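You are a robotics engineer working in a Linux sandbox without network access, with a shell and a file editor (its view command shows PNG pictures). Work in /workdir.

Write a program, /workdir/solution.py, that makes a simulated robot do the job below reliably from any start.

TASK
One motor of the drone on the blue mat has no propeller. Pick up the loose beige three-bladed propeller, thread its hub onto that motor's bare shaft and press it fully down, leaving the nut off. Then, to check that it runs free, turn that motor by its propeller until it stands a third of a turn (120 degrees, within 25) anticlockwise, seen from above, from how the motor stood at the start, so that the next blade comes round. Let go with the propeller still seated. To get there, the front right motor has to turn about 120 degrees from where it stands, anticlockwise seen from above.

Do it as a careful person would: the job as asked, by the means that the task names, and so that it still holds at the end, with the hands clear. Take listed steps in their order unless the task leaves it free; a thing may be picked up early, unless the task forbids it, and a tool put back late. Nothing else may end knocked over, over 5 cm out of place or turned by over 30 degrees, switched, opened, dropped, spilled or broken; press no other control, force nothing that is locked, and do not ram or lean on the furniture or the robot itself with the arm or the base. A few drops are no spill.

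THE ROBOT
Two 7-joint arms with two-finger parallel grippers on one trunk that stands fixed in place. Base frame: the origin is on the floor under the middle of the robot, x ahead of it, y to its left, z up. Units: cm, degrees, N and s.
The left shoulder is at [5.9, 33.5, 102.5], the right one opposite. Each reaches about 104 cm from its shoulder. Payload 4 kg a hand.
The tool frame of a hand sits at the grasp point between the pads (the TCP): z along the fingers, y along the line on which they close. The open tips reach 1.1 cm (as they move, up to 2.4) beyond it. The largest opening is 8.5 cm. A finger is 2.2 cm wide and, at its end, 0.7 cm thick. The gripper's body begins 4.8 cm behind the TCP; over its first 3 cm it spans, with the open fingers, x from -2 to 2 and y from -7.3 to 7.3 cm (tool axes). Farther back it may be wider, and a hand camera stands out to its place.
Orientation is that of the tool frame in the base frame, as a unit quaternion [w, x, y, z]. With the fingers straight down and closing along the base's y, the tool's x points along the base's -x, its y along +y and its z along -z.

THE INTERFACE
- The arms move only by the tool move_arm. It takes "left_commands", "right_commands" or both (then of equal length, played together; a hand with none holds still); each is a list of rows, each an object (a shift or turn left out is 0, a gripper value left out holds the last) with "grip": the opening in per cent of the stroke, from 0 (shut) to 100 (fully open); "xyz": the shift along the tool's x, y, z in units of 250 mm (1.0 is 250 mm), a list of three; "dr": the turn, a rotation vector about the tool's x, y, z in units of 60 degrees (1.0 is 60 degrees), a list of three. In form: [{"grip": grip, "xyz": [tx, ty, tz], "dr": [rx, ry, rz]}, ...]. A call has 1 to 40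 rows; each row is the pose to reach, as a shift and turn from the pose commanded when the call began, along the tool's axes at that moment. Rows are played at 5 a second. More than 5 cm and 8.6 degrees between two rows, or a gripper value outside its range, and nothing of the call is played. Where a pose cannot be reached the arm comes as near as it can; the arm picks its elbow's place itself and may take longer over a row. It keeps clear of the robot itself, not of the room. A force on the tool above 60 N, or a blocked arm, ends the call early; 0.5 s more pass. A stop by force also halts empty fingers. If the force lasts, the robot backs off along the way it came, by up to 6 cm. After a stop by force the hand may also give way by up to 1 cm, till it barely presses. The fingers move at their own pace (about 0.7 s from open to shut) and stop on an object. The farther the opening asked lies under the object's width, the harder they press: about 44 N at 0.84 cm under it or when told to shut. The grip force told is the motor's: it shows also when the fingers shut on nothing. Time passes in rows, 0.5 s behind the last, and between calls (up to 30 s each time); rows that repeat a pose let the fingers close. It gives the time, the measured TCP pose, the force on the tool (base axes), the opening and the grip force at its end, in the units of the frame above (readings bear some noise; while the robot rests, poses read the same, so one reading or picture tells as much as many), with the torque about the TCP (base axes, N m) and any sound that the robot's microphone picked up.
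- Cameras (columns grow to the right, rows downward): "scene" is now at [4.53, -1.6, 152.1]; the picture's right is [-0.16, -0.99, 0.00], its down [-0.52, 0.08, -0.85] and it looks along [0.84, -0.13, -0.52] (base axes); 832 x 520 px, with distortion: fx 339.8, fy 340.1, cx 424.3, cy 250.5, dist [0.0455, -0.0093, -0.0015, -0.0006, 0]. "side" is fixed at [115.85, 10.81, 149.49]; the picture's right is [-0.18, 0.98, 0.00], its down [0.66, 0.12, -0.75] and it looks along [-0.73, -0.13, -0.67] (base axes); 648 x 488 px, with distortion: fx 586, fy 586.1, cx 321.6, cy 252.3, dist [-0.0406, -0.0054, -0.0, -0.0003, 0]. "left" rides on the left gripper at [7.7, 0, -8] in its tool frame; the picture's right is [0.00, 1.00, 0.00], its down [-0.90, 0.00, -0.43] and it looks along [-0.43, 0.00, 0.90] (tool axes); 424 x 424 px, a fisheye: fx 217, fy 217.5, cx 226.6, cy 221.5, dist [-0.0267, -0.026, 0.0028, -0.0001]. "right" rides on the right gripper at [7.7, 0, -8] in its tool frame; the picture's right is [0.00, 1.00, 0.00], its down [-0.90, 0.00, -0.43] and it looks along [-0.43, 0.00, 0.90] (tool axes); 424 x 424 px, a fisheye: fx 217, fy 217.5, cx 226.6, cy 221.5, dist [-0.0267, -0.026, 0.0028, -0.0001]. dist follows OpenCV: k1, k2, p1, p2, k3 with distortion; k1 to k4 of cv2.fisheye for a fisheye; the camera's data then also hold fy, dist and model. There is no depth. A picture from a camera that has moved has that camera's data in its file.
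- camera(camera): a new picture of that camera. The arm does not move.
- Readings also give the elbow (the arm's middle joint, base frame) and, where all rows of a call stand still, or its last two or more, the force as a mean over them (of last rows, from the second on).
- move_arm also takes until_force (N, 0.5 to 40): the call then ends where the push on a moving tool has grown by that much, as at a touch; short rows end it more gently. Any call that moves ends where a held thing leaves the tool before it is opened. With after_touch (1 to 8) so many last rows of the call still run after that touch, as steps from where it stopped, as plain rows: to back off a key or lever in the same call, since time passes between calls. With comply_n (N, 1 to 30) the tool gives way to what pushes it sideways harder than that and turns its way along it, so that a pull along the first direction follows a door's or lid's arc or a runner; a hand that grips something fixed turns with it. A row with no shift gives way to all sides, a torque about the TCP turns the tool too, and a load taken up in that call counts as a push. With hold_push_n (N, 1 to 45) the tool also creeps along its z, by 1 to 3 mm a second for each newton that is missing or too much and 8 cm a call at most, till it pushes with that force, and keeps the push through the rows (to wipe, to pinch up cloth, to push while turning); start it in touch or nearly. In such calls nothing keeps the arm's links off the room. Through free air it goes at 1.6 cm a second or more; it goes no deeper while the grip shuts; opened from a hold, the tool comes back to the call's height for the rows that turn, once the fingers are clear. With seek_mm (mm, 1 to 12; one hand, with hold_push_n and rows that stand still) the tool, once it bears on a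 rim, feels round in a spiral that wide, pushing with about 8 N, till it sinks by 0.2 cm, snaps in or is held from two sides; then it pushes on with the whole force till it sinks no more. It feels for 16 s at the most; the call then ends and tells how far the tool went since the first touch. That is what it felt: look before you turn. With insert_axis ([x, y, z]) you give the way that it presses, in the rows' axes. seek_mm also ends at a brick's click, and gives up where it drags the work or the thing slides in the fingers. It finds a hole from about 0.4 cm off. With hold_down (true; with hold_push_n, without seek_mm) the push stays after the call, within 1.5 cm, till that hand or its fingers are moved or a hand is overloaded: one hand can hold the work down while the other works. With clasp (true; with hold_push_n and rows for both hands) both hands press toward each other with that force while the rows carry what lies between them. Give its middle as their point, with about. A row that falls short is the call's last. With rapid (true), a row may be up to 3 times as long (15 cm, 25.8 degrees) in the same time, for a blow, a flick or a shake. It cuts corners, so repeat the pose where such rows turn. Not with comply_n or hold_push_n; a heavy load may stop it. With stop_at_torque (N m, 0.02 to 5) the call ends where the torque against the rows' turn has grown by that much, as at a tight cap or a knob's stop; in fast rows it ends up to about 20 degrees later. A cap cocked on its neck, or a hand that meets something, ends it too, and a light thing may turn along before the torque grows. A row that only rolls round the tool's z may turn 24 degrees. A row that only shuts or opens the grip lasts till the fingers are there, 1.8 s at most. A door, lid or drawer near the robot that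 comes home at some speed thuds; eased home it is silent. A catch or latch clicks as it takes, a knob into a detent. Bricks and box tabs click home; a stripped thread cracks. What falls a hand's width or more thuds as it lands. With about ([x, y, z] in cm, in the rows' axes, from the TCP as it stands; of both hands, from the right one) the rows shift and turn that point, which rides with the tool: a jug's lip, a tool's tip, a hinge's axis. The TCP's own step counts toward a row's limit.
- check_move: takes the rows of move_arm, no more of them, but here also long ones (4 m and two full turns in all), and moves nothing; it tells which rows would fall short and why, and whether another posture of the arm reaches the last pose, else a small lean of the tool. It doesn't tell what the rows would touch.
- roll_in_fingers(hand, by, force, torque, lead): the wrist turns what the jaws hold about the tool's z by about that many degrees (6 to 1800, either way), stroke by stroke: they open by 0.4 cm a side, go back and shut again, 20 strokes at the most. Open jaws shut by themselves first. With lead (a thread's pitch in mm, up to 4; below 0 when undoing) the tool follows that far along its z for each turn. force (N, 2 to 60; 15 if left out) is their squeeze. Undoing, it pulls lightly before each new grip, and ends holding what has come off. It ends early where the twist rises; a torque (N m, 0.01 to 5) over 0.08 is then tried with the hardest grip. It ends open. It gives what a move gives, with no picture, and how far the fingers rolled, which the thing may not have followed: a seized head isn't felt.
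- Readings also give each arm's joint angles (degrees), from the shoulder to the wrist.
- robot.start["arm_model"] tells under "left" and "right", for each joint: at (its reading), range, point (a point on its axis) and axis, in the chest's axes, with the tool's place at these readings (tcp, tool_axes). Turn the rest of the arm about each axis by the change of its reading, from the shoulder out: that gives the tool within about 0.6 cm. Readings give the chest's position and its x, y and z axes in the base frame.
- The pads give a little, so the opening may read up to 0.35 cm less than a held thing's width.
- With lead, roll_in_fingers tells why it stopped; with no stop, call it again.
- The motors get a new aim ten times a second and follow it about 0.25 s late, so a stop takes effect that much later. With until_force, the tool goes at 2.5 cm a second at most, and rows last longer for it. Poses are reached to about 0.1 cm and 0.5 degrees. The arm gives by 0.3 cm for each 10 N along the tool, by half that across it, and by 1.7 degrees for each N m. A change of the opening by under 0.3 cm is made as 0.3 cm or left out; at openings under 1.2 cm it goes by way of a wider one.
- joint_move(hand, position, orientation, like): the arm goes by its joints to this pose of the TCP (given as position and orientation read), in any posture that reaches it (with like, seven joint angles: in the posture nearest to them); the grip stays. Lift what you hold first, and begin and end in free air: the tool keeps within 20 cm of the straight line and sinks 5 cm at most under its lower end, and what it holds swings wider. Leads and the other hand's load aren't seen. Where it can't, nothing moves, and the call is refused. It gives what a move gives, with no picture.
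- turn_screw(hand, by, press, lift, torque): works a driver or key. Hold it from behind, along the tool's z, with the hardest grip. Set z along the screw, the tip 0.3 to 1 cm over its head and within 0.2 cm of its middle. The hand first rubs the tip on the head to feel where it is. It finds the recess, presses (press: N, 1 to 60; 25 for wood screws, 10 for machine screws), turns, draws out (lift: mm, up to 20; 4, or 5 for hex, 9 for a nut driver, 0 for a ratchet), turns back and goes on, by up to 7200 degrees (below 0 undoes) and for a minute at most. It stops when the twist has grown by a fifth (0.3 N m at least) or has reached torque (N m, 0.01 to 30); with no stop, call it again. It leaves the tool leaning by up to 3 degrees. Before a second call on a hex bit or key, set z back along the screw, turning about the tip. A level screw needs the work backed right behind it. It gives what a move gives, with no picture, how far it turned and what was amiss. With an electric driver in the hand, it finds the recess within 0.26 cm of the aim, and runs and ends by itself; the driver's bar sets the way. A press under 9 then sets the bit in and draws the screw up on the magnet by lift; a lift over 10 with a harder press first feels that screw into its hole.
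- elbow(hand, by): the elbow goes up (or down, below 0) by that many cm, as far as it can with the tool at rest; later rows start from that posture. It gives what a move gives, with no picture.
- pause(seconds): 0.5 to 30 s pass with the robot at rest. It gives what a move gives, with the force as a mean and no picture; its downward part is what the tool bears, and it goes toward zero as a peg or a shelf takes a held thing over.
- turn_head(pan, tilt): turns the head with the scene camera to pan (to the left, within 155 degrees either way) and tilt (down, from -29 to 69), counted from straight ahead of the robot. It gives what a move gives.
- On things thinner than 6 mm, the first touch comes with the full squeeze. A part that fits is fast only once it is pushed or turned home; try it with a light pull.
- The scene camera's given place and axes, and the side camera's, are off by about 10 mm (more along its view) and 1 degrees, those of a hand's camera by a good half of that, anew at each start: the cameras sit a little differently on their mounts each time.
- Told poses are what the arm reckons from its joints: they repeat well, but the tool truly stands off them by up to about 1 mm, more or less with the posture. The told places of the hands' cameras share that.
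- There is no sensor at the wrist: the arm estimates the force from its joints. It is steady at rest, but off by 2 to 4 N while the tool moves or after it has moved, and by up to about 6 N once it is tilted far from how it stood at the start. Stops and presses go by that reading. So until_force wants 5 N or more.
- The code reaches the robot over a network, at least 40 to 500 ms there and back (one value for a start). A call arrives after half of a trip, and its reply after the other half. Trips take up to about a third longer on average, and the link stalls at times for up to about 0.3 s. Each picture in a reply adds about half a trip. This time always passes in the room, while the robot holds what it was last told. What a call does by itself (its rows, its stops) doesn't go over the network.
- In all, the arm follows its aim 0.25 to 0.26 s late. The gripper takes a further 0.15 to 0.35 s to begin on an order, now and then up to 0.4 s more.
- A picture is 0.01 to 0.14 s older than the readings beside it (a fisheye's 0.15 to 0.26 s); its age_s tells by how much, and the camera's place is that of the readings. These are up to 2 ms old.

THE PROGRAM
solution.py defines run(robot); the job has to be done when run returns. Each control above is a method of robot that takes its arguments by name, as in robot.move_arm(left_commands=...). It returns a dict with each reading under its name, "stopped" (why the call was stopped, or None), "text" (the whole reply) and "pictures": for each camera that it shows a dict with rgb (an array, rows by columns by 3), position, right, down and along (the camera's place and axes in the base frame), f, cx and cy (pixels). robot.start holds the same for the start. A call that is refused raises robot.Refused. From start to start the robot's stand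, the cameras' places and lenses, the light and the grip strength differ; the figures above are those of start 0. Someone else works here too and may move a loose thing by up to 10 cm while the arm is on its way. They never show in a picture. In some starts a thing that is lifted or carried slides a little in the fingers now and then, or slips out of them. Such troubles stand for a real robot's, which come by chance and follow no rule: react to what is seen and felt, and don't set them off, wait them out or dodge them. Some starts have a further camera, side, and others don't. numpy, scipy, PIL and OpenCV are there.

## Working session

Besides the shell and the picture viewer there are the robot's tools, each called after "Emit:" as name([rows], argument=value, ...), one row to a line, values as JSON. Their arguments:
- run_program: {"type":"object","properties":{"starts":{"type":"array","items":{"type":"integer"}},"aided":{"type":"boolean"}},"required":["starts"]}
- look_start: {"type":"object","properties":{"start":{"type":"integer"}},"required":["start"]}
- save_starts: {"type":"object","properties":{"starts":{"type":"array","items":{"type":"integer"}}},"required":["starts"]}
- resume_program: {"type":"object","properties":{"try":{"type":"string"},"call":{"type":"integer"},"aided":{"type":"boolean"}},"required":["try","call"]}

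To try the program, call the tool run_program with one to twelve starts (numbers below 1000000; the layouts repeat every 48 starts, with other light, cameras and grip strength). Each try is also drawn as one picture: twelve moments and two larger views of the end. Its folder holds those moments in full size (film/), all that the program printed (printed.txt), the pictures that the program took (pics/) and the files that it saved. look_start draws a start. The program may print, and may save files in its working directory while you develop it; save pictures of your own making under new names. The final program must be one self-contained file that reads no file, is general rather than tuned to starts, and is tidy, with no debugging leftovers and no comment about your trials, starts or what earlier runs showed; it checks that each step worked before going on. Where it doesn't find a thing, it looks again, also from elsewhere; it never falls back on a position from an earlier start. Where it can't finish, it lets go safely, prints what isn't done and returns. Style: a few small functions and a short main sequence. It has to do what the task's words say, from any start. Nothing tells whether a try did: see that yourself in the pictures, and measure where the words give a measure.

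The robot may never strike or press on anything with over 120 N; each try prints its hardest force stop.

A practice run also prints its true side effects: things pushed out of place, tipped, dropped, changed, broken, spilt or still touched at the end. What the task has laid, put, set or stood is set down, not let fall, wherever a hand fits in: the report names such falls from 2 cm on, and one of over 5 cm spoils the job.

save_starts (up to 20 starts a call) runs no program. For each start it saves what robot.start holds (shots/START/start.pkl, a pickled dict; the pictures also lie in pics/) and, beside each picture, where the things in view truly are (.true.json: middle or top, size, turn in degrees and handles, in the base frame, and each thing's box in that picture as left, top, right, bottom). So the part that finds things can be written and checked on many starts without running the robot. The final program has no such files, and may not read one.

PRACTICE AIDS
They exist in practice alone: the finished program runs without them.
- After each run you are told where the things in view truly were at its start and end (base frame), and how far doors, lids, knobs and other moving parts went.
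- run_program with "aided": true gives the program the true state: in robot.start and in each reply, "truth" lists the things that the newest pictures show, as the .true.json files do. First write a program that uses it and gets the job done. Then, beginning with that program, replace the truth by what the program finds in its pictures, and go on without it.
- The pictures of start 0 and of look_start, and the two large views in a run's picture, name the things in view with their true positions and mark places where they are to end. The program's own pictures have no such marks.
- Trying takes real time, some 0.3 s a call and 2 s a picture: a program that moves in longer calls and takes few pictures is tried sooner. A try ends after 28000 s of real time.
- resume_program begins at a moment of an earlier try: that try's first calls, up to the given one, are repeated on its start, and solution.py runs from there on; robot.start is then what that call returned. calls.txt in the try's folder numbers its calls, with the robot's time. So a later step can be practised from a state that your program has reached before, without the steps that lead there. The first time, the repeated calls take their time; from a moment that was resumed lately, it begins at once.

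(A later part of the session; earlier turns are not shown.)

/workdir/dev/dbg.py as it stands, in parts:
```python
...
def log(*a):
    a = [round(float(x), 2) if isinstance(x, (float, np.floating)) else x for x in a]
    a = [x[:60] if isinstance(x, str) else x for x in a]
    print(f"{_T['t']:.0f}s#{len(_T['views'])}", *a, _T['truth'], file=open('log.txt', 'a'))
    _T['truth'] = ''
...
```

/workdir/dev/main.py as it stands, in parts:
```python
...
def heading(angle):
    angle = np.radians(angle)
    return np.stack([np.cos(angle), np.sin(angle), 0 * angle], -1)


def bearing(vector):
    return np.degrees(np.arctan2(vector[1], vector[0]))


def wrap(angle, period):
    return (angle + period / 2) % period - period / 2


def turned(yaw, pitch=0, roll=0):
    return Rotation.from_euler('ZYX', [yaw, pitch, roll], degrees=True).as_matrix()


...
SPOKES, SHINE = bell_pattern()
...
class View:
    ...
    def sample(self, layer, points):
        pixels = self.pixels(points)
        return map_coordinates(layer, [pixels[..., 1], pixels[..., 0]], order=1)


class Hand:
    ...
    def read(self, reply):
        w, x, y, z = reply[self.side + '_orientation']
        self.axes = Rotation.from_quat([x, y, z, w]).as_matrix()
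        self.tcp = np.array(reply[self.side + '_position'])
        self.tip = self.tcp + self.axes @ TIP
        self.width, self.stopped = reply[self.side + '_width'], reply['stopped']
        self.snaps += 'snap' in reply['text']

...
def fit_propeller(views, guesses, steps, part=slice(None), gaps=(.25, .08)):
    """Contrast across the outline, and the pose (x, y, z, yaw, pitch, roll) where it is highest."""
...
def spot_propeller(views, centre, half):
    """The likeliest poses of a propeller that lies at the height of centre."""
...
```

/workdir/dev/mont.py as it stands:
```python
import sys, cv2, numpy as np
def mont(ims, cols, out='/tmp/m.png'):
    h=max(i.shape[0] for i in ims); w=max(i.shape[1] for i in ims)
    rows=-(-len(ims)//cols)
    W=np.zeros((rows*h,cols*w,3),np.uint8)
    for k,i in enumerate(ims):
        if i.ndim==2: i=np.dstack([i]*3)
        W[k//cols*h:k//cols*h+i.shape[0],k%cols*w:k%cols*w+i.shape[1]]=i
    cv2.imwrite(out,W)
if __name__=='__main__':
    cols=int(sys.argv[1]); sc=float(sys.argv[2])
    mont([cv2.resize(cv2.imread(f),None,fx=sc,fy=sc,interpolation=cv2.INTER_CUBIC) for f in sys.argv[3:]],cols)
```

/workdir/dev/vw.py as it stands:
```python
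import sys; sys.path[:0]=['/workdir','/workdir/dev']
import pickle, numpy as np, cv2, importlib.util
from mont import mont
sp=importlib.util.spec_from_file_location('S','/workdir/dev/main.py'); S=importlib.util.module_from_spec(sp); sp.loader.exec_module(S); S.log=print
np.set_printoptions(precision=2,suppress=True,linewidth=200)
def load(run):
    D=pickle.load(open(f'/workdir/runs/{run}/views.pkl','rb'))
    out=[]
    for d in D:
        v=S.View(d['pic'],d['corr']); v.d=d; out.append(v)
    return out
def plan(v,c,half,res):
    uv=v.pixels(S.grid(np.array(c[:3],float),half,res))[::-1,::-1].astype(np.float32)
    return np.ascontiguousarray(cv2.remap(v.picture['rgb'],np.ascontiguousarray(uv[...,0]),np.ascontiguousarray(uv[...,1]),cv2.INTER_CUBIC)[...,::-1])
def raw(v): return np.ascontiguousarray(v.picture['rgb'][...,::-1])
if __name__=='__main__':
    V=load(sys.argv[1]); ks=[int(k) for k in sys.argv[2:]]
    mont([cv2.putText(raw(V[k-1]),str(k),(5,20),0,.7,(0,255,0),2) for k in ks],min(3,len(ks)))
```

Emit:
run_program(starts=[12,13,14,15,16,17,18,19])

```text
start 12: the program ran to its end; ended at 151 s after 94 calls; force stops 0; side effects: none; picture: runs/020_start12/film.png
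truly, at the start (base frame, cm): front right motor middle [75.3, -3.0, 83.1], turned to -0.0 degrees (shut 0.0, open 360.0); propeller middle [62.3, 9.5, 80.4], turned -90.0 degrees; printed camera mount middle [69.5, 17.0, 81.2], turned -90.0 degrees; propeller middle [74.6, -22.5, 84.2], turned -90.0 degrees; circuit board middle [70.0, 24.0, 80.6], turned -90.0 degrees; front left motor middle [74.8, -21.1, 83.1], turned to -0.0 degrees (shut 0.0, open 360.0); circuit board middle [70.0, 29.0, 80.6], turned -82.0 degrees
truly, at the end (base frame, cm): front right motor middle [75.2, -3.0, 83.1], turned to 121.7 degrees (shut 0.0, open 360.0); propeller middle [74.9, -1.7, 84.2], turned 25.0 degrees; front battery strap middle [84.1, -12.2, 86.5], turned to -0.1 degrees (shut -12.0, open 35.0); rear battery strap middle [86.6, -11.6, 86.5], turned to 0.0 degrees (shut -12.0, open 35.0); racing drone middle [81.8, -12.2, 85.3], turned 117.0 degrees; propeller middle [89.7, -2.6, 84.2], turned -90.0 degrees; rear right motor middle [88.8, -3.3, 83.1], turned to -0.0 degrees (shut 0.0, open 360.0); solder reel middle [79.5, 17.0, 84.3], turned to -0.0 degrees (shut 0.0, open 360.0); propeller nut middle [74.8, -21.0, 84.8], turned -90.0 degrees; propeller middle [74.6, -22.4, 84.2], turned -90.0 degrees; printed camera mount middle [69.5, 17.0, 81.2], turned -90.0 degrees; front left motor middle [74.8, -21.0, 83.1], turned to 0.0 degrees (shut 0.0, open 360.0); solder dispenser middle [78.6, 17.0, 82.9], turned -90.0 degrees; silicone work mat middle [84.8, -12.5, 80.8], turned -90.0 degrees; propeller middle [87.6, -20.5, 84.2], turned -90.0 degrees; rear left motor middle [88.4, -21.4, 83.1], turned to -0.0 degrees (shut 0.0, open 360.0)
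truly, parts that move: front right motor turns from 0 (shut) to 360 (open) degrees: -0 at the start, -2.6 to 121.7 on the way, 121.7 at the end; front left motor turns from 0 (shut) to 360 (open) degrees: -0 at the start, -0 to -0 on the way, 0 at the end; front battery strap turns from -12 (shut) to 35 (open) degrees: -0 at the start, -0.1 to -0 on the way, -0.1 at the end; rear battery strap turns from -12 (shut) to 35 (open) degrees: 0 at the start, 0 to 0 on the way, 0 at the end; solder reel turns from 0 (shut) to 360 (open) degrees: -0 at the start, -0 to -0 on the way, -0 at the end; rear right motor turns from 0 (shut) to 360 (open) degrees: -0 at the start, -0 to -0 on the way, -0 at the end; rear left motor turns from 0 (shut) to 360 (open) degrees: -0 at the start, -0 to -0 on the way, -0 at the end; inner screw box lid turns from 0 (shut) to 150 (open) degrees: -0 at the start, -0 to -0 on the way, -0 at the end
Done: the propeller is seated and the motor is turned.

start 13: the program ran to its end; ended at 145 s after 81 calls; force stops 0; side effects: none; picture: runs/020_start13/film.png
truly, at the start (base frame, cm): front right motor middle [75.3, -13.0, 83.1], turned to -0.0 degrees (shut 0.0, open 360.0); propeller nut middle [74.8, -31.1, 84.8], turned -90.0 degrees; propeller middle [74.6, -32.5, 84.2], turned -90.0 degrees; front left motor middle [74.8, -31.1, 83.1], turned to -0.0 degrees (shut 0.0, open 360.0)
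truly, at the end (base frame, cm): front right motor middle [75.3, -13.0, 83.1], turned to 118.0 degrees (shut 0.0, open 360.0); propeller middle [75.2, -11.6, 84.2], turned 12.0 degrees; front battery strap middle [84.1, -22.3, 86.5], turned to -0.1 degrees (shut -12.0, open 35.0); rear battery strap middle [86.6, -21.7, 86.5], turned to 0.0 degrees (shut -12.0, open 35.0); propeller nut middle [88.9, -13.3, 84.8], turned -90.0 degrees; racing drone middle [81.8, -22.2, 85.3], turned 117.0 degrees; propeller middle [89.7, -12.6, 84.2], turned -90.0 degrees; rear right motor middle [88.9, -13.3, 83.1], turned to -0.0 degrees (shut 0.0, open 360.0); solder reel middle [79.5, 7.0, 84.3], turned to -0.0 degrees (shut 0.0, open 360.0); brass insert middle [69.5, 7.0, 82.2], slid to 0.0 (shut 0.0, open 0.5); propeller nut middle [74.8, -31.1, 84.8], turned -90.0 degrees; printed camera mount middle [69.5, 7.0, 81.2], turned -90.0 degrees; propeller middle [74.6, -32.5, 84.2], turned -90.0 degrees; solder dispenser middle [78.6, 7.0, 82.9], turned -90.0 degrees; front left motor middle [74.8, -31.1, 83.1], turned to -0.0 degrees (shut 0.0, open 360.0); silicone work mat middle [84.7, -22.5, 80.8], turned -90.0 degrees
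truly, parts that move: front right motor turns from 0 (shut) to 360 (open) degrees: -0 at the start, -1 to 118 on the way, 118 at the end; front left motor turns from 0 (shut) to 360 (open) degrees: -0 at the start, -0 to -0 on the way, -0 at the end; brass insert slides from 0 (shut) to 5 (open) mm: 0 at the start, 0 to 0 on the way, 0 at the end; front battery strap turns from -12 (shut) to 35 (open) degrees: -0 at the start, -0.1 to -0 on the way, -0.1 at the end; rear battery strap turns from -12 (shut) to 35 (open) degrees: 0 at the start, 0 to 0 on the way, 0 at the end; solder reel turns from 0 (shut) to 360 (open) degrees: -0 at the start, -0 to -0 on the way, -0 at the end; rear right motor turns from 0 (shut) to 360 (open) degrees: -0 at the start, -0 to -0 on the way, -0 at the end; rear left motor turns from 0 (shut) to 360 (open) degrees: -0 at the start, -0 to -0 on the way, -0 at the end
Done: the propeller is seated and the motor is turned.

start 14: the program ran to its end; ended at 176 s after 85 calls; force stops 0; side effects: none; picture: runs/020_start14/film.png
truly, at the start (base frame, cm): front right motor middle [75.3, -8.0, 83.1], turned to -0.0 degrees (shut 0.0, open 360.0); propeller nut middle [74.8, -26.1, 84.8], turned -90.0 degrees; propeller middle [74.6, -27.5, 84.2], turned -90.0 degrees; propeller middle [62.3, 4.5, 80.4], turned -90.0 degrees; front left motor middle [74.8, -26.1, 83.1], turned to -0.0 degrees (shut 0.0, open 360.0); brass insert middle [69.5, 12.0, 82.2], slid to 0.0 (shut 0.0, open 0.5); printed camera mount middle [69.5, 12.0, 81.2], turned -90.0 degrees; circuit board middle [70.0, 19.0, 80.6], turned -90.0 degrees; circuit board middle [70.0, 24.0, 80.6], turned -82.0 degrees; front battery strap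 middle [84.1, -17.3, 86.5], turned to -0.0 degrees (shut -12.0, open 35.0); racing drone middle [81.8, -17.2, 85.3], turned 116.0 degrees
truly, at the end (base frame, cm): front right motor middle [75.3, -8.0, 83.1], turned to 121.1 degrees (shut 0.0, open 360.0); propeller middle [75.2, -6.6, 84.2], turned 13.0 degrees; front battery strap middle [84.1, -17.3, 86.5], turned to -0.0 degrees (shut -12.0, open 35.0); rear battery strap middle [86.7, -16.7, 86.5], turned to 0.0 degrees (shut -12.0, open 35.0); racing drone middle [81.8, -17.2, 85.3], turned 117.0 degrees; propeller middle [89.7, -7.6, 84.2], turned -90.0 degrees; rear right motor middle [88.9, -8.3, 83.1], turned to -0.0 degrees (shut 0.0, open 360.0); solder reel middle [79.5, 12.0, 84.3], turned to -0.0 degrees (shut 0.0, open 360.0); brass insert middle [69.5, 12.0, 82.2], slid to 0.0 (shut 0.0, open 0.5); propeller nut middle [74.8, -26.1, 84.8], turned -90.0 degrees; propeller middle [74.6, -27.5, 84.2], turned -90.0 degrees; printed camera mount middle [69.5, 12.0, 81.2], turned -90.0 degrees; front left motor middle [74.8, -26.1, 83.1], turned to -0.0 degrees (shut 0.0, open 360.0); solder dispenser middle [78.6, 12.0, 82.9], turned -90.0 degrees; silicone work mat middle [84.7, -17.5, 80.8], turned -90.0 degrees; propeller nut middle [88.4, -26.4, 84.8], turned -90.0 degrees
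truly, parts that move: front right motor turns from 0 (shut) to 360 (open) degrees: -0 at the start, -0.1 to 121.1 on the way, 121.1 at the end; front left motor turns from 0 (shut) to 360 (open) degrees: -0 at the start, -0 to -0 on the way, -0 at the end; brass insert slides from 0 (shut) to 5 (open) mm: 0 at the start, 0 to 0 on the way, 0 at the end; front battery strap turns from -12 (shut) to 35 (open) degrees: -0 at the start, -0 to -0 on the way, -0 at the end; rear battery strap turns from -12 (shut) to 35 (open) degrees: 0 at the start, 0 to 0 on the way, 0 at the end; solder reel turns from 0 (shut) to 360 (open) degrees: -0 at the start, -0 to -0 on the way, -0 at the end; rear right motor turns from 0 (shut) to 360 (open) degrees: -0 at the start, -0 to -0 on the way, -0 at the end; rear left motor turns from 0 (shut) to 360 (open) degrees: -0 at the start, -0 to -0 on the way, 0 at the end
Done: the propeller is seated and the motor is turned.

start 15: the program ran to its end; ended at 129 s after 79 calls; force stops 0; side effects: none; picture: runs/020_start15/film.png
truly, at the start (base frame, cm): front right motor middle [80.3, -8.0, 83.1], turned to -0.0 degrees (shut 0.0, open 360.0)
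truly, at the end (base frame, cm): front right motor middle [80.3, -8.0, 83.1], turned to 119.4 degrees (shut 0.0, open 360.0); propeller middle [80.1, -6.6, 84.2], turned 17.0 degrees; front battery strap middle [89.1, -17.3, 86.5], turned to -0.1 degrees (shut -12.0, open 35.0); rear battery strap middle [91.7, -16.7, 86.5], turned to 0.0 degrees (shut -12.0, open 35.0); racing drone middle [86.8, -17.2, 85.3], turned 117.0 degrees; propeller middle [94.7, -7.6, 84.2], turned -90.0 degrees; rear right motor middle [93.9, -8.3, 83.1], turned to -0.0 degrees (shut 0.0, open 360.0); solder reel middle [84.5, 12.0, 84.3], turned to -0.0 degrees (shut 0.0, open 360.0); propeller nut middle [79.8, -26.1, 84.8], turned -90.0 degrees; propeller middle [79.6, -27.4, 84.2], turned -90.0 degrees; printed camera mount middle [74.5, 12.0, 81.2], turned -90.0 degrees; front left motor middle [79.8, -26.1, 83.1], turned to -0.0 degrees (shut 0.0, open 360.0); solder dispenser middle [83.6, 12.0, 82.9], turned -90.0 degrees; silicone work mat middle [89.8, -17.5, 80.8], turned -90.0 degrees; propeller nut middle [93.4, -26.4, 84.8], turned -90.0 degrees; propeller middle [92.7, -25.5, 84.2], turned -90.0 degrees
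truly, parts that move: front right motor turns from 0 (shut) to 360 (open) degrees: -0 at the start, -0 to 119.4 on the way, 119.4 at the end; front left motor turns from 0 (shut) to 360 (open) degrees: -0 at the start, -0 to -0 on the way, -0 at the end; solder reel turns from 0 (shut) to 360 (open) degrees: -0 at the start, -0 to -0 on the way, -0 at the end; front battery strap turns from -12 (shut) to 35 (open) degrees: -0 at the start, -0.1 to -0 on the way, -0.1 at the end; rear battery strap turns from -12 (shut) to 35 (open) degrees: 0 at the start, 0 to 0 on the way, 0 at the end; rear right motor turns from 0 (shut) to 360 (open) degrees: -0 at the start, -0 to -0 on the way, -0 at the end; rear left motor turns from 0 (shut) to 360 (open) degrees: -0 at the start, -0 to -0 on the way, 0 at the end; inner screw box lid turns from 0 (shut) to 150 (open) degrees: -0 at the start, -0 to -0 on the way, -0 at the end
Done: the propeller is seated and the motor is turned.

start 16: the program ran to its end; ended at 129 s after 80 calls; force stops 0; side effects: none; picture: runs/020_start16/film.png
truly, at the start (base frame, cm): front right motor middle [80.3, -3.0, 83.1], turned to -0.0 degrees (shut 0.0, open 360.0)
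truly, at the end (base frame, cm): front right motor middle [80.2, -3.0, 83.1], turned to 121.1 degrees (shut 0.0, open 360.0); propeller middle [79.9, -1.7, 84.2], turned 21.0 degrees; front battery strap middle [89.1, -12.3, 86.5], turned to -0.1 degrees (shut -12.0, open 35.0); rear battery strap middle [91.6, -11.7, 86.5], turned to 0.0 degrees (shut -12.0, open 35.0); racing drone middle [86.8, -12.2, 85.3], turned 117.0 degrees; propeller middle [94.7, -2.6, 84.2], turned -90.0 degrees; rear right motor middle [93.8, -3.3, 83.1], turned to 0.0 degrees (shut 0.0, open 360.0); solder reel middle [84.5, 17.0, 84.3], turned to -0.0 degrees (shut 0.0, open 360.0); propeller nut middle [79.8, -21.1, 84.8], turned -90.0 degrees; propeller middle [79.6, -22.4, 84.2], turned -90.0 degrees; printed camera mount middle [74.5, 17.0, 81.2], turned -90.0 degrees; front left motor middle [79.8, -21.1, 83.1], turned to 0.0 degrees (shut 0.0, open 360.0); solder dispenser middle [83.6, 17.0, 82.9], turned -90.0 degrees; silicone work mat middle [89.8, -12.5, 80.8], turned -90.0 degrees; propeller nut middle [93.4, -21.4, 84.8], turned -90.0 degrees; propeller middle [92.6, -20.5, 84.2], turned -90.0 degrees
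truly, parts that move: front right motor turns from 0 (shut) to 360 (open) degrees: -0 at the start, -1.7 to 121.1 on the way, 121.1 at the end; front left motor turns from 0 (shut) to 360 (open) degrees: -0 at the start, -0 to -0 on the way, 0 at the end; front battery strap turns from -12 (shut) to 35 (open) degrees: -0 at the start, -0.1 to -0 on the way, -0.1 at the end; solder reel turns from 0 (shut) to 360 (open) degrees: -0 at the start, -0 to -0 on the way, -0 at the end; rear battery strap turns from -12 (shut) to 35 (open) degrees: 0 at the start, 0 to 0 on the way, 0 at the end; rear right motor turns from 0 (shut) to 360 (open) degrees: -0 at the start, -0 to -0 on the way, 0 at the end; rear left motor turns from 0 (shut) to 360 (open) degrees: -0 at the start, -0 to -0 on the way, -0 at the end; inner screw box lid turns from 0 (shut) to 150 (open) degrees: -0 at the start, -0 to -0 on the way, -0 at the end
Done: the propeller is seated and the motor is turned.

start 17: the program ran to its end; ended at 133 s after 80 calls; force stops 0; side effects: none; picture: runs/020_start17/film.png
truly, at the start (base frame, cm): front right motor middle [75.3, -3.0, 83.1], turned to -0.0 degrees (shut 0.0, open 360.0); propeller middle [62.3, 9.5, 80.4], turned -90.0 degrees; brass insert middle [69.5, 17.0, 82.2], slid to 0.0 (shut 0.0, open 0.5); printed camera mount middle [69.5, 17.0, 81.2], turned -90.0 degrees; circuit board middle [70.0, 24.0, 80.6], turned -90.0 degrees
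truly, at the end (base frame, cm): front right motor middle [75.2, -3.0, 83.1], turned to 122.8 degrees (shut 0.0, open 360.0); propeller middle [74.9, -1.7, 84.2], turned 23.0 degrees; front battery strap middle [84.1, -12.3, 86.5], turned to -0.1 degrees (shut -12.0, open 35.0); rear battery strap middle [86.6, -11.7, 86.5], turned to 0.0 degrees (shut -12.0, open 35.0); racing drone middle [81.8, -12.2, 85.3], turned 117.0 degrees; propeller middle [89.7, -2.6, 84.2], turned -90.0 degrees; rear right motor middle [88.8, -3.3, 83.1], turned to 0.0 degrees (shut 0.0, open 360.0); solder reel middle [79.5, 17.0, 84.3], turned to -0.0 degrees (shut 0.0, open 360.0); propeller nut middle [74.8, -21.1, 84.8], turned -90.0 degrees; brass insert middle [69.5, 17.0, 82.2], slid to 0.0 (shut 0.0, open 0.5); propeller middle [74.6, -22.5, 84.2], turned -90.0 degrees; printed camera mount middle [69.5, 17.0, 81.2], turned -90.0 degrees; front left motor middle [74.8, -21.1, 83.1], turned to 0.0 degrees (shut 0.0, open 360.0); solder dispenser middle [78.6, 17.0, 82.9], turned -90.0 degrees; silicone work mat middle [84.8, -12.5, 80.8], turned -90.0 degrees; propeller nut middle [88.4, -21.4, 84.8], turned -90.0 degrees
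truly, parts that move: front right motor turns from 0 (shut) to 360 (open) degrees: -0 at the start, -0.8 to 122.8 on the way, 122.8 at the end; brass insert slides from 0 (shut) to 5 (open) mm: 0 at the start, 0 to 0 on the way, 0 at the end; front left motor turns from 0 (shut) to 360 (open) degrees: -0 at the start, -0 to -0 on the way, 0 at the end; front battery strap turns from -12 (shut) to 35 (open) degrees: -0 at the start, -0.1 to -0 on the way, -0.1 at the end; rear battery strap turns from -12 (shut) to 35 (open) degrees: 0 at the start, 0 to 0 on the way, 0 at the end; solder reel turns from 0 (shut) to 360 (open) degrees: -0 at the start, -0 to -0 on the way, -0 at the end; rear right motor turns from 0 (shut) to 360 (open) degrees: -0 at the start, -0 to -0 on the way, 0 at the end; rear left motor turns from 0 (shut) to 360 (open) degrees: -0 at the start, -0 to -0 on the way, -0 at the end
Done: the propeller is seated and the motor is turned.

start 18: the program ran to its end; ended at 169 s after 82 calls; force stops 0; side effects: none; picture: runs/020_start18/film.png
truly, at the start (base frame, cm): front right motor middle [75.3, -13.0, 83.1], turned to -0.0 degrees (shut 0.0, open 360.0); propeller middle [62.3, -0.5, 80.4], turned -90.0 degrees
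truly, at the end (base frame, cm): front right motor middle [75.2, -13.0, 83.1], turned to 119.8 degrees (shut 0.0, open 360.0); propeller middle [75.2, -11.7, 84.2], turned 9.0 degrees; front battery strap middle [84.1, -22.3, 86.5], turned to -0.1 degrees (shut -12.0, open 35.0); rear battery strap middle [86.6, -21.7, 86.5], turned to 0.0 degrees (shut -12.0, open 35.0); propeller nut middle [88.8, -13.3, 84.8], turned -90.0 degrees; racing drone middle [81.8, -22.2, 85.3], turned 117.0 degrees; propeller middle [89.7, -12.6, 84.2], turned -90.0 degrees; rear right motor middle [88.8, -13.3, 83.1], turned to -0.0 degrees (shut 0.0, open 360.0); solder reel middle [79.5, 7.0, 84.3], turned to -0.0 degrees (shut 0.0, open 360.0); propeller nut middle [74.8, -31.1, 84.8], turned -90.0 degrees; propeller middle [74.6, -32.5, 84.2], turned -90.0 degrees; printed camera mount middle [69.5, 7.0, 81.2], turned -90.0 degrees; solder dispenser middle [78.6, 7.0, 82.9], turned -90.0 degrees; front left motor middle [74.8, -31.1, 83.1], turned to -0.0 degrees (shut 0.0, open 360.0); silicone work mat middle [84.8, -22.5, 80.8], turned -90.0 degrees; propeller nut middle [93.7, -9.2, 81.0], turned -90.0 degrees
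truly, parts that move: front right motor turns from 0 (shut) to 360 (open) degrees: -0 at the start, -1 to 119.8 on the way, 119.8 at the end; front left motor turns from 0 (shut) to 360 (open) degrees: -0 at the start, -0 to -0 on the way, -0 at the end; front battery strap turns from -12 (shut) to 35 (open) degrees: -0 at the start, -0.1 to -0 on the way, -0.1 at the end; rear battery strap turns from -12 (shut) to 35 (open) degrees: 0 at the start, 0 to 0 on the way, 0 at the end; solder reel turns from 0 (shut) to 360 (open) degrees: -0 at the start, -0 to -0 on the way, -0 at the end; rear right motor turns from 0 (shut) to 360 (open) degrees: -0 at the start, -0 to -0 on the way, -0 at the end; rear left motor turns from 0 (shut) to 360 (open) degrees: -0 at the start, -0 to -0 on the way, -0 at the end; inner screw box lid turns from 0 (shut) to 150 (open) degrees: -0 at the start, -0 to -0 on the way, -0 at the end
Done: the propeller is seated and the motor is turned.

start 19: the program ran to its end; ended at 137 s after 81 calls; force stops 0; side effects: none; picture: runs/020_start19/film.png
truly, at the start (base frame, cm): front right motor middle [75.3, -8.0, 83.1], turned to -0.0 degrees (shut 0.0, open 360.0); propeller middle [62.3, 4.5, 80.4], turned -90.0 degrees; printed camera mount middle [69.5, 12.0, 81.2], turned -90.0 degrees; circuit board middle [70.0, 19.0, 80.6], turned -90.0 degrees; circuit board middle [70.0, 24.0, 80.6], turned -82.0 degrees; solder reel middle [79.5, 12.0, 84.3], turned to -0.0 degrees (shut 0.0, open 360.0); solder dispenser middle [78.6, 12.0, 82.9], turned -90.0 degrees
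truly, at the end (base frame, cm): front right motor middle [75.2, -8.0, 83.1], turned to 119.9 degrees (shut 0.0, open 360.0); propeller middle [75.1, -6.7, 84.2], turned 15.0 degrees; front battery strap middle [84.1, -17.3, 86.5], turned to -0.1 degrees (shut -12.0, open 35.0); rear battery strap middle [86.6, -16.7, 86.5], turned to 0.0 degrees (shut -12.0, open 35.0); racing drone middle [81.8, -17.2, 85.3], turned 117.0 degrees; propeller middle [89.7, -7.6, 84.2], turned -90.0 degrees; rear right motor middle [88.8, -8.3, 83.1], turned to -0.0 degrees (shut 0.0, open 360.0); solder reel middle [79.5, 12.0, 84.3], turned to -0.0 degrees (shut 0.0, open 360.0); propeller nut middle [74.8, -26.1, 84.8], turned -90.0 degrees; propeller middle [74.6, -27.5, 84.2], turned -90.0 degrees; printed camera mount middle [69.5, 12.0, 81.2], turned -90.0 degrees; front left motor middle [74.8, -26.1, 83.1], turned to -0.0 degrees (shut 0.0, open 360.0); solder dispenser middle [78.6, 12.0, 82.9], turned -90.0 degrees; silicone work mat middle [84.7, -17.5, 80.8], turned -90.0 degrees; propeller nut middle [88.4, -26.4, 84.8], turned -90.0 degrees; propeller middle [87.7, -25.6, 84.2], turned -90.0 degrees
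truly, parts that move: front right motor turns from 0 (shut) to 360 (open) degrees: -0 at the start, -0 to 119.9 on the way, 119.9 at the end; solder reel turns from 0 (shut) to 360 (open) degrees: -0 at the start, -0 to -0 on the way, -0 at the end; front left motor turns from 0 (shut) to 360 (open) degrees: -0 at the start, -0 to -0 on the way, -0 at the end; front battery strap turns from -12 (shut) to 35 (open) degrees: -0 at the start, -0.1 to -0 on the way, -0.1 at the end; rear battery strap turns from -12 (shut) to 35 (open) degrees: 0 at the start, 0 to 0 on the way, 0 at the end; rear right motor turns from 0 (shut) to 360 (open) degrees: -0 at the start, -0 to -0 on the way, -0 at the end; rear left motor turns from 0 (shut) to 360 (open) degrees: -0 at the start, -0 to -0 on the way, -0 at the end; inner screw box lid turns from 0 (shut) to 150 (open) degrees: -0 at the start, -0 to -0 on the way, -0 at the end
Done: the propeller is seated and the motor is turned.
```

```bash
cd /workdir; cp solution.py dev/ok_020.py; cp dev/main.py dev/main_020.py; for s in 12 13 14 15 16 17 18 19; do echo == $s; grep  "lowered\|pressed\|STOP\|SHORT\|cpu\|gripped\| prop \|SOUND" runs/020_start$s/log.txt | grep -v snap | cut -c1-170; done; grep -h "on motor" runs/020_start1[2-5]/log.txt | cut -c1-200
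```

```text
== 12
45s#12 prop [60.8   9.57 80.6   5.  ] 54.56 [60.94  9.67 80.49  2.79] 
64s#15 gripped 1.24 [-0.08 -0.05 -0.35] 
88s#17 lowered [[5, -2], [-8, 0], [1, 3], [6, 2], [-7, 0], [1, -12]] [-0.05 -0.06  2.18] 1.24 touch F[0.4 0.4 2.7] 
104s#19 lowered [[-7, 0], [-3, 2], [1, -1]] [-0.04  0.02  1.1 ] 1.24 None 
122s#21 pressed [ 0.04 -0.03  0.84] 1.21 touch F[ 0.9 -0.9  4.4] 1 
151s#25 cpu 6 elbow y -11.1 -41.58 
== 13
51s#12 prop [60.78 -0.41 80.5   5.  ] 50.82 [60.91 -0.34 80.68  2.73] 
72s#15 gripped 1.25 [-0.11 -0.01 -0.32] 
92s#17 lowered [[6, 0], [-8, 0], [0, 2]] [-0.03 -0.01  1.  ] 1.25 None 
112s#19 pressed [ 0.05 -0.02  0.78] 1.16 touch F[0.4 2.1 2.3] 1 
145s#23 cpu 6 elbow y -15.99 -48.3 
== 14
58s#12 prop [60.78  4.42 80.43  5.  ] 56.54 [60.93  4.7  80.44  2.91] 
82s#15 gripped 1.2 [-0.1   0.03 -0.23] 
115s#17 lowered [[0, 0], [2, 6], [-3, -1], [1, -3], [0, 5], [5, -9]] [ 0.06 -0.03  1.11] 1.2 None 
138s#19 pressed [-0.05  0.08  1.01] 0.88 touch F[ 0.1 -0.3  4.2] 1 
176s#23 cpu 6 elbow y -13.61 -46.09 
== 15
45s#12 prop [65.95  4.69 80.45  5.  ] 51.84 [66.09  4.8  80.48  2.98] 
64s#15 gripped 1.23 [-0.06 -0.06 -0.08] 
80s#17 lowered [[-11, -2], [2, 0]] [-0.03 -0.01  1.06] 1.23 None 
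99s#19 pressed [-0.    0.    1.03] 0.87 touch F[-1.4  1.4  4.7] 1 
129s#23 cpu 6 elbow y -13.5 -35.9 
== 16
46s#12 prop [65.87  9.66 80.57  5.  ] 45.8 [66.    9.76 80.41  2.74] 
64s#15 gripped 1.23 [-0.1  -0.07 -0.22] 
80s#17 lowered [[6, 1], [-2, 0]] [0.06 0.02 1.09] 1.23 None 
99s#19 pressed [ 0.02 -0.04  0.85] 1.12 touch F[-0.1  0.4  0.8] 1 
129s#23 cpu 6 elbow y -11.5 -36.31 
== 17
47s#12 prop [60.91  9.66 80.41  5.  ] 45.87 [61.05  9.82 80.5   2.91] 
66s#15 gripped 1.2 [-0.09  0.   -0.14] 
83s#17 lowered [[-8, 0], [2, 0]] [-0.05 -0.03  1.15] 1.2 None 
101s#19 pressed [0.06 0.09 1.12] 0.93 touch F[ 0.  -0.9  3.8] 1 
133s#23 cpu 6 elbow y -6.98 -30.41 
== 18
58s#12 prop [60.9  -0.45 80.52  5.  ] 55.97 [61.02 -0.31 80.36  2.89] 
83s#15 gripped 1.22 [-0.09 -0.09 -0.15] 
108s#17 lowered [[0, -3], [-5, 6], [-3, -5], [0, 1]] [-0.04 -0.03  0.98] 1.19 None 
131s#19 pressed [0.02 0.12 1.01] 0.86 touch F[-0.1  2.5  2.5] 1 
168s#23 cpu 6 elbow y -8.11 -32.6 
== 19
47s#12 prop [60.74  4.44 80.62  0.  ] 45.37 [60.93  4.55 80.56  2.47] 
67s#15 gripped 1.19 [-0.08 -0.04 -0.22] 
86s#17 lowered [[2, -2], [-7, 1], [0, -1]] [-0.01  0.    1.08] 1.19 None 
106s#19 pressed [0.04 0.02 0.84] 1.19 touch F[ 0.9 -1.4  1.5] 1 
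137s#23 cpu 6 elbow y -12.8 -40.39 
113s#21 on motor 35.88 [-0.08  0.09  0.81] [114.12  -0.04  -0.2 ] (np.float64(0.26504814352266615), array([75.13, -2.95, 83.52, 37.72])) 
130s#23 on motor 36.75 [-0.   -0.06  0.86] [113.23   0.54   0.04] (np.float64(0.3186660736598984), array([75.13, -3.02, 83.52, 37.53])) 
149s#25 on motor 36.89 [ 0.02 -0.02  0.79] [117.43  -0.09  -0.54] (np.float64(0.27388440058064645), array([75.16, -3.04, 83.52, 41.5 ])) 
102s#19 on motor 40.26 [-0.05 -0.02  0.81] [106.99  -0.53  -1.4 ] (np.float64(0.35992923636876084), array([ 75.09, -13.01,  83.62,  41.  ])) 
122s#21 on motor 40.41 [0.05 0.02 0.74] [108.89  -0.24  -1.14] (np.float64(0.38301341412410217), array([ 75.14, -12.99,  83.62,  43.38])) 
142s#23 on motor 39.0 [-0.01 -0.03  0.7 ] [104.59  -0.55  -1.26] (np.float64(0.38188661885137637), array([ 75.13, -13.02,  83.62,  39.  ])) 
127s#19 on motor 42.68 [ 0.02 -0.02  0.67] [105.24  -0.96  -3.  ] (np.float64(0.4904574111862229), array([75.2 , -7.98, 83.51, 41.62])) 
149s#21 on motor 41.09 [-0.04 -0.01  0.69] [104.6   -0.11  -1.05] (np.float64(0.4781073451369832), array([75.17, -7.99, 83.51, 41.41])) 
173s#23 on motor 40.49 [-0.    0.02  0.59] [105.49  -1.16  -2.31] (np.float64(0.4632866815895964), array([75.17, -7.96, 83.51, 42.19])) 
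89s#19 on motor 35.06 [-0.07  0.02  0.86] [110.68   0.69   0.28] (np.float64(0.3910996680847738), array([80.3 , -7.9 , 83.63, 40.97])) 
107s#21 on motor 36.79 [ 0.04 -0.01  0.78] [112.87   0.61  -0.18] (np.float64(0.38952795932600776), array([80.33, -7.91, 83.63, 43.28])) 
126s#23 on motor 35.91 [-0.01  0.    0.71] [110.06   0.37  -0.23] (np.float64(0.4178122437942198), array([80.32, -7.9 , 83.63, 39.97])) 
```

```bash
cd /workdir; cat > dev/t2.py <<'E'
import sys; sys.path.insert(0,'/workdir/dev')
from vw import *
import glob
S.log=lambda *a:None
for r in sorted(glob.glob('runs/016*'))+sorted(glob.glob('runs/020*')):
    V=load(r[5:]); held=[v for v in V if 1<v.d['width']<1.4 and v.d['tip'][2]>86][2:] 
    held=[v for v in V[15:] if 1<v.d['width']<1.4]
    out=[]
    for v in held[:2]:
        tip=v.d['tip']; yaw=S.bearing(v.d['axes'][:,2])
        g=[np.r_[tip+.25*S.UP-.15*S.heading(yaw),yaw-22,0,0]]
        s,p=S.fit_propeller([v],g,[.15,.15,0,3,0,0],S.AHEAD)
        s2,p2=S.fit_propeller([v],[p],[.05,.05,0,1,2,0],S.AHEAD)
        out.append(f"{s:.0f} {(S.turned(-yaw)@(p[:3]-tip))[:2]} | {s2:.0f} {(S.turned(-yaw)@(p2[:3]-tip))[:2]} pitch {p2[4]:.1f}")
    print(r[5:],'  ||  '.join(out))
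E
python3 dev/t2.py
python3 - <<'E'
import pickle,numpy as np,cv2,json
res=[]
for s in range(60):
    d=pickle.load(open(f'/workdir/shots/{s}/start.pkl','rb'))
    for c in ('right','left'):
        rgb=d['pictures'][c]['rgb'].astype(float)
        m=(rgb[...,2]>1.2*rgb[...,0]+10)&(rgb[...,1]>rgb[...,0])
        m=cv2.erode(np.uint8(m),np.ones((5,5)))>0
        if m.sum()>100: res.append((s,c,*np.median(rgb[m],0)))
a=np.array([r[2:] for r in res]); print(len(a),a.min(0),a.max(0)); mg=a[:,2]-1.4*a[:,0]-20; print(np.sort(mg)[:8], np.sort(a[:,2]/a[:,0])[:8])
E
```

```text
016_start10 52 [-0.29 -0.01] | 53 [-0.32 -0.  ] pitch -1.8  ||  51 [-0.27 -0.05] | 51 [-0.28 -0.04] pitch -0.9
016_start11 54 [-0.25 -0.11] | 54 [-0.25 -0.11] pitch -0.0  ||  46 [-0.2  -0.06] | 46 [-0.2  -0.06] pitch -0.1
016_start6 59 [-0.18 -0.05] | 60 [-0.19 -0.05] pitch -1.8  ||  52 [-0.18 -0.04] | 52 [-0.2  -0.03] pitch -1.7
016_start7 55 [-0.19 -0.  ] | 55 [-0.2 -0. ] pitch -1.1  ||  57 [-0.16 -0.01] | 57 [-0.17 -0.01] pitch -1.3
016_start8 58 [-0.22 -0.08] | 61 [-0.25 -0.07] pitch -3.2  ||  54 [-0.23 -0.07] | 56 [-0.25 -0.06] pitch -1.9
016_start9 51 [-0.16  0.03] | 52 [-0.19  0.03] pitch -1.6  ||  51 [-0.16  0.01] | 52 [-0.18  0.02] pitch -1.4
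020_start12 54 [-0.19 -0.06] | 54 [-0.21 -0.05] pitch -1.1  ||  52 [-0.2  -0.06] | 52 [-0.21 -0.06] pitch -1.2
020_start13 63 [-0.24 -0.01] | 64 [-0.28 -0.  ] pitch -2.3  ||  60 [-0.25 -0.04] | 61 [-0.27 -0.03] pitch -1.4
020_start14 53 [-0.33  0.06] | 57 [-0.38  0.07] pitch -5.1  ||  56 [-0.36  0.05] | 57 [-0.36  0.05] pitch -1.1
020_start15 53 [-0.15 -0.04] | 53 [-0.17 -0.04] pitch -0.8  ||  55 [-0.13 -0.08] | 55 [-0.13 -0.08] pitch -0.6
020_start16 49 [-0.12  0.04] | 50 [-0.14  0.05] pitch -1.9  ||  47 [-0.1   0.01] | 47 [-0.11  0.02] pitch -1.4
020_start17 51 [-0.12  0.02] | 51 [-0.12  0.02] pitch -0.4  ||  44 [-0.11  0.01] | 44 [-0.1   0.01] pitch 0.0
020_start18 59 [-0.26 -0.02] | 61 [-0.23 -0.04] pitch 2.5  ||  55 [-0.23 -0.06] | 57 [-0.21 -0.07] pitch 2.8
020_start19 47 [-0.3  0. ] | 48 [-0.33  0.01] pitch -2.7  ||  49 [-0.26  0.01] | 50 [-0.28  0.01] pitch -2.1
120 [ 35.  91. 140.] [ 68. 164. 235.]
[52.8 58.4 64.8 67.8 69.5 71.  72.  72. ] [2.72881356 2.91666667 3.21875    3.26415094 3.30882353 3.32727273
 3.33333333 3.33898305]
```

```bash
cd /workdir; cat > dev/t3.py <<'E'
import sys; sys.path.insert(0,'/workdir/dev')
from vw import *
import glob,re
S.log=lambda *a:None
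ends={12:121.7,13:118,14:121.1,15:119.4,16:121.1,17:122.8,18:119.8,19:119.9}
for s,true in ends.items():
    V=load(f'020_start{s}'); L=open(f'runs/020_start{s}/log.txt').read()
    m=np.array(re.search(r'motor [\d.]+ \[(.*?)\]',L).group(1).split(),float)
    views=V[-2:]
    g=S.spot_propeller(views,m[:3]+.85*S.UP,8)[:1]; sc,pose=S.fit_propeller(views,g,[.15,.15,.3,3,3,3])
    out=[]
    for mask in (0,1,2):
        A=np.arange(0,60,1.); C=[]
        for a in A:
            P=S.SPOKES@S.turned(a).T; c=[]
            for v in views:
                Q=P+np.r_[pose[:2],m[2]]
                H=Q+(v.origin-Q)*((pose[2]-m[2])/(v.origin[2]-m[2]))-pose[:3]
                r=np.hypot(H[:,0],H[:,1]); ang=np.radians(S.wrap(np.degrees(np.arctan2(H[:,1],H[:,0]))-pose[3],120))
                keep=(r>.8)&(abs(r*np.sin(ang))>.5) if mask else r>-1
                if mask==2: keep&=np.hypot(P[:,0],P[:,1])<1.12
                c.append(np.corrcoef(v.sample(v.metal,Q[keep]),S.SHINE[keep])[0,1])
            C.append(np.mean(c))
        C=np.array(C); k=C.argmax(); far=abs(S.wrap(A-A[k],60))>9
        out.append(f"err {S.wrap(A[k]-m[3]-true,60):5.1f} best {C[k]:.2f} other {C[far].max():.2f}")
    print(s,' | '.join(out))
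E
python3 dev/t3.py
```

```text
12 err  -0.4 best 0.27 other 0.26 | err  -0.4 best 0.73 other 0.66 | err  -0.4 best 0.66 other 0.55
13 err   1.4 best 0.38 other 0.25 | err   0.4 best 0.72 other 0.55 | err   0.4 best 0.73 other 0.50
14 err   1.1 best 0.46 other 0.29 | err   0.1 best 0.80 other 0.57 | err   0.1 best 0.76 other 0.41
15 err   1.0 best 0.42 other 0.30 | err   1.0 best 0.81 other 0.63 | err   1.0 best 0.78 other 0.51
16 err  -0.0 best 0.29 other 0.22 | err  -0.0 best 0.65 other 0.51 | err  -0.0 best 0.71 other 0.48
17 err   2.3 best 0.30 other 0.25 | err   1.3 best 0.68 other 0.60 | err   1.3 best 0.56 other 0.46
18 err   1.4 best 0.40 other 0.24 | err   1.4 best 0.78 other 0.57 | err   1.4 best 0.77 other 0.46
19 err   1.6 best 0.33 other 0.23 | err   0.6 best 0.69 other 0.52 | err   0.6 best 0.70 other 0.41
```

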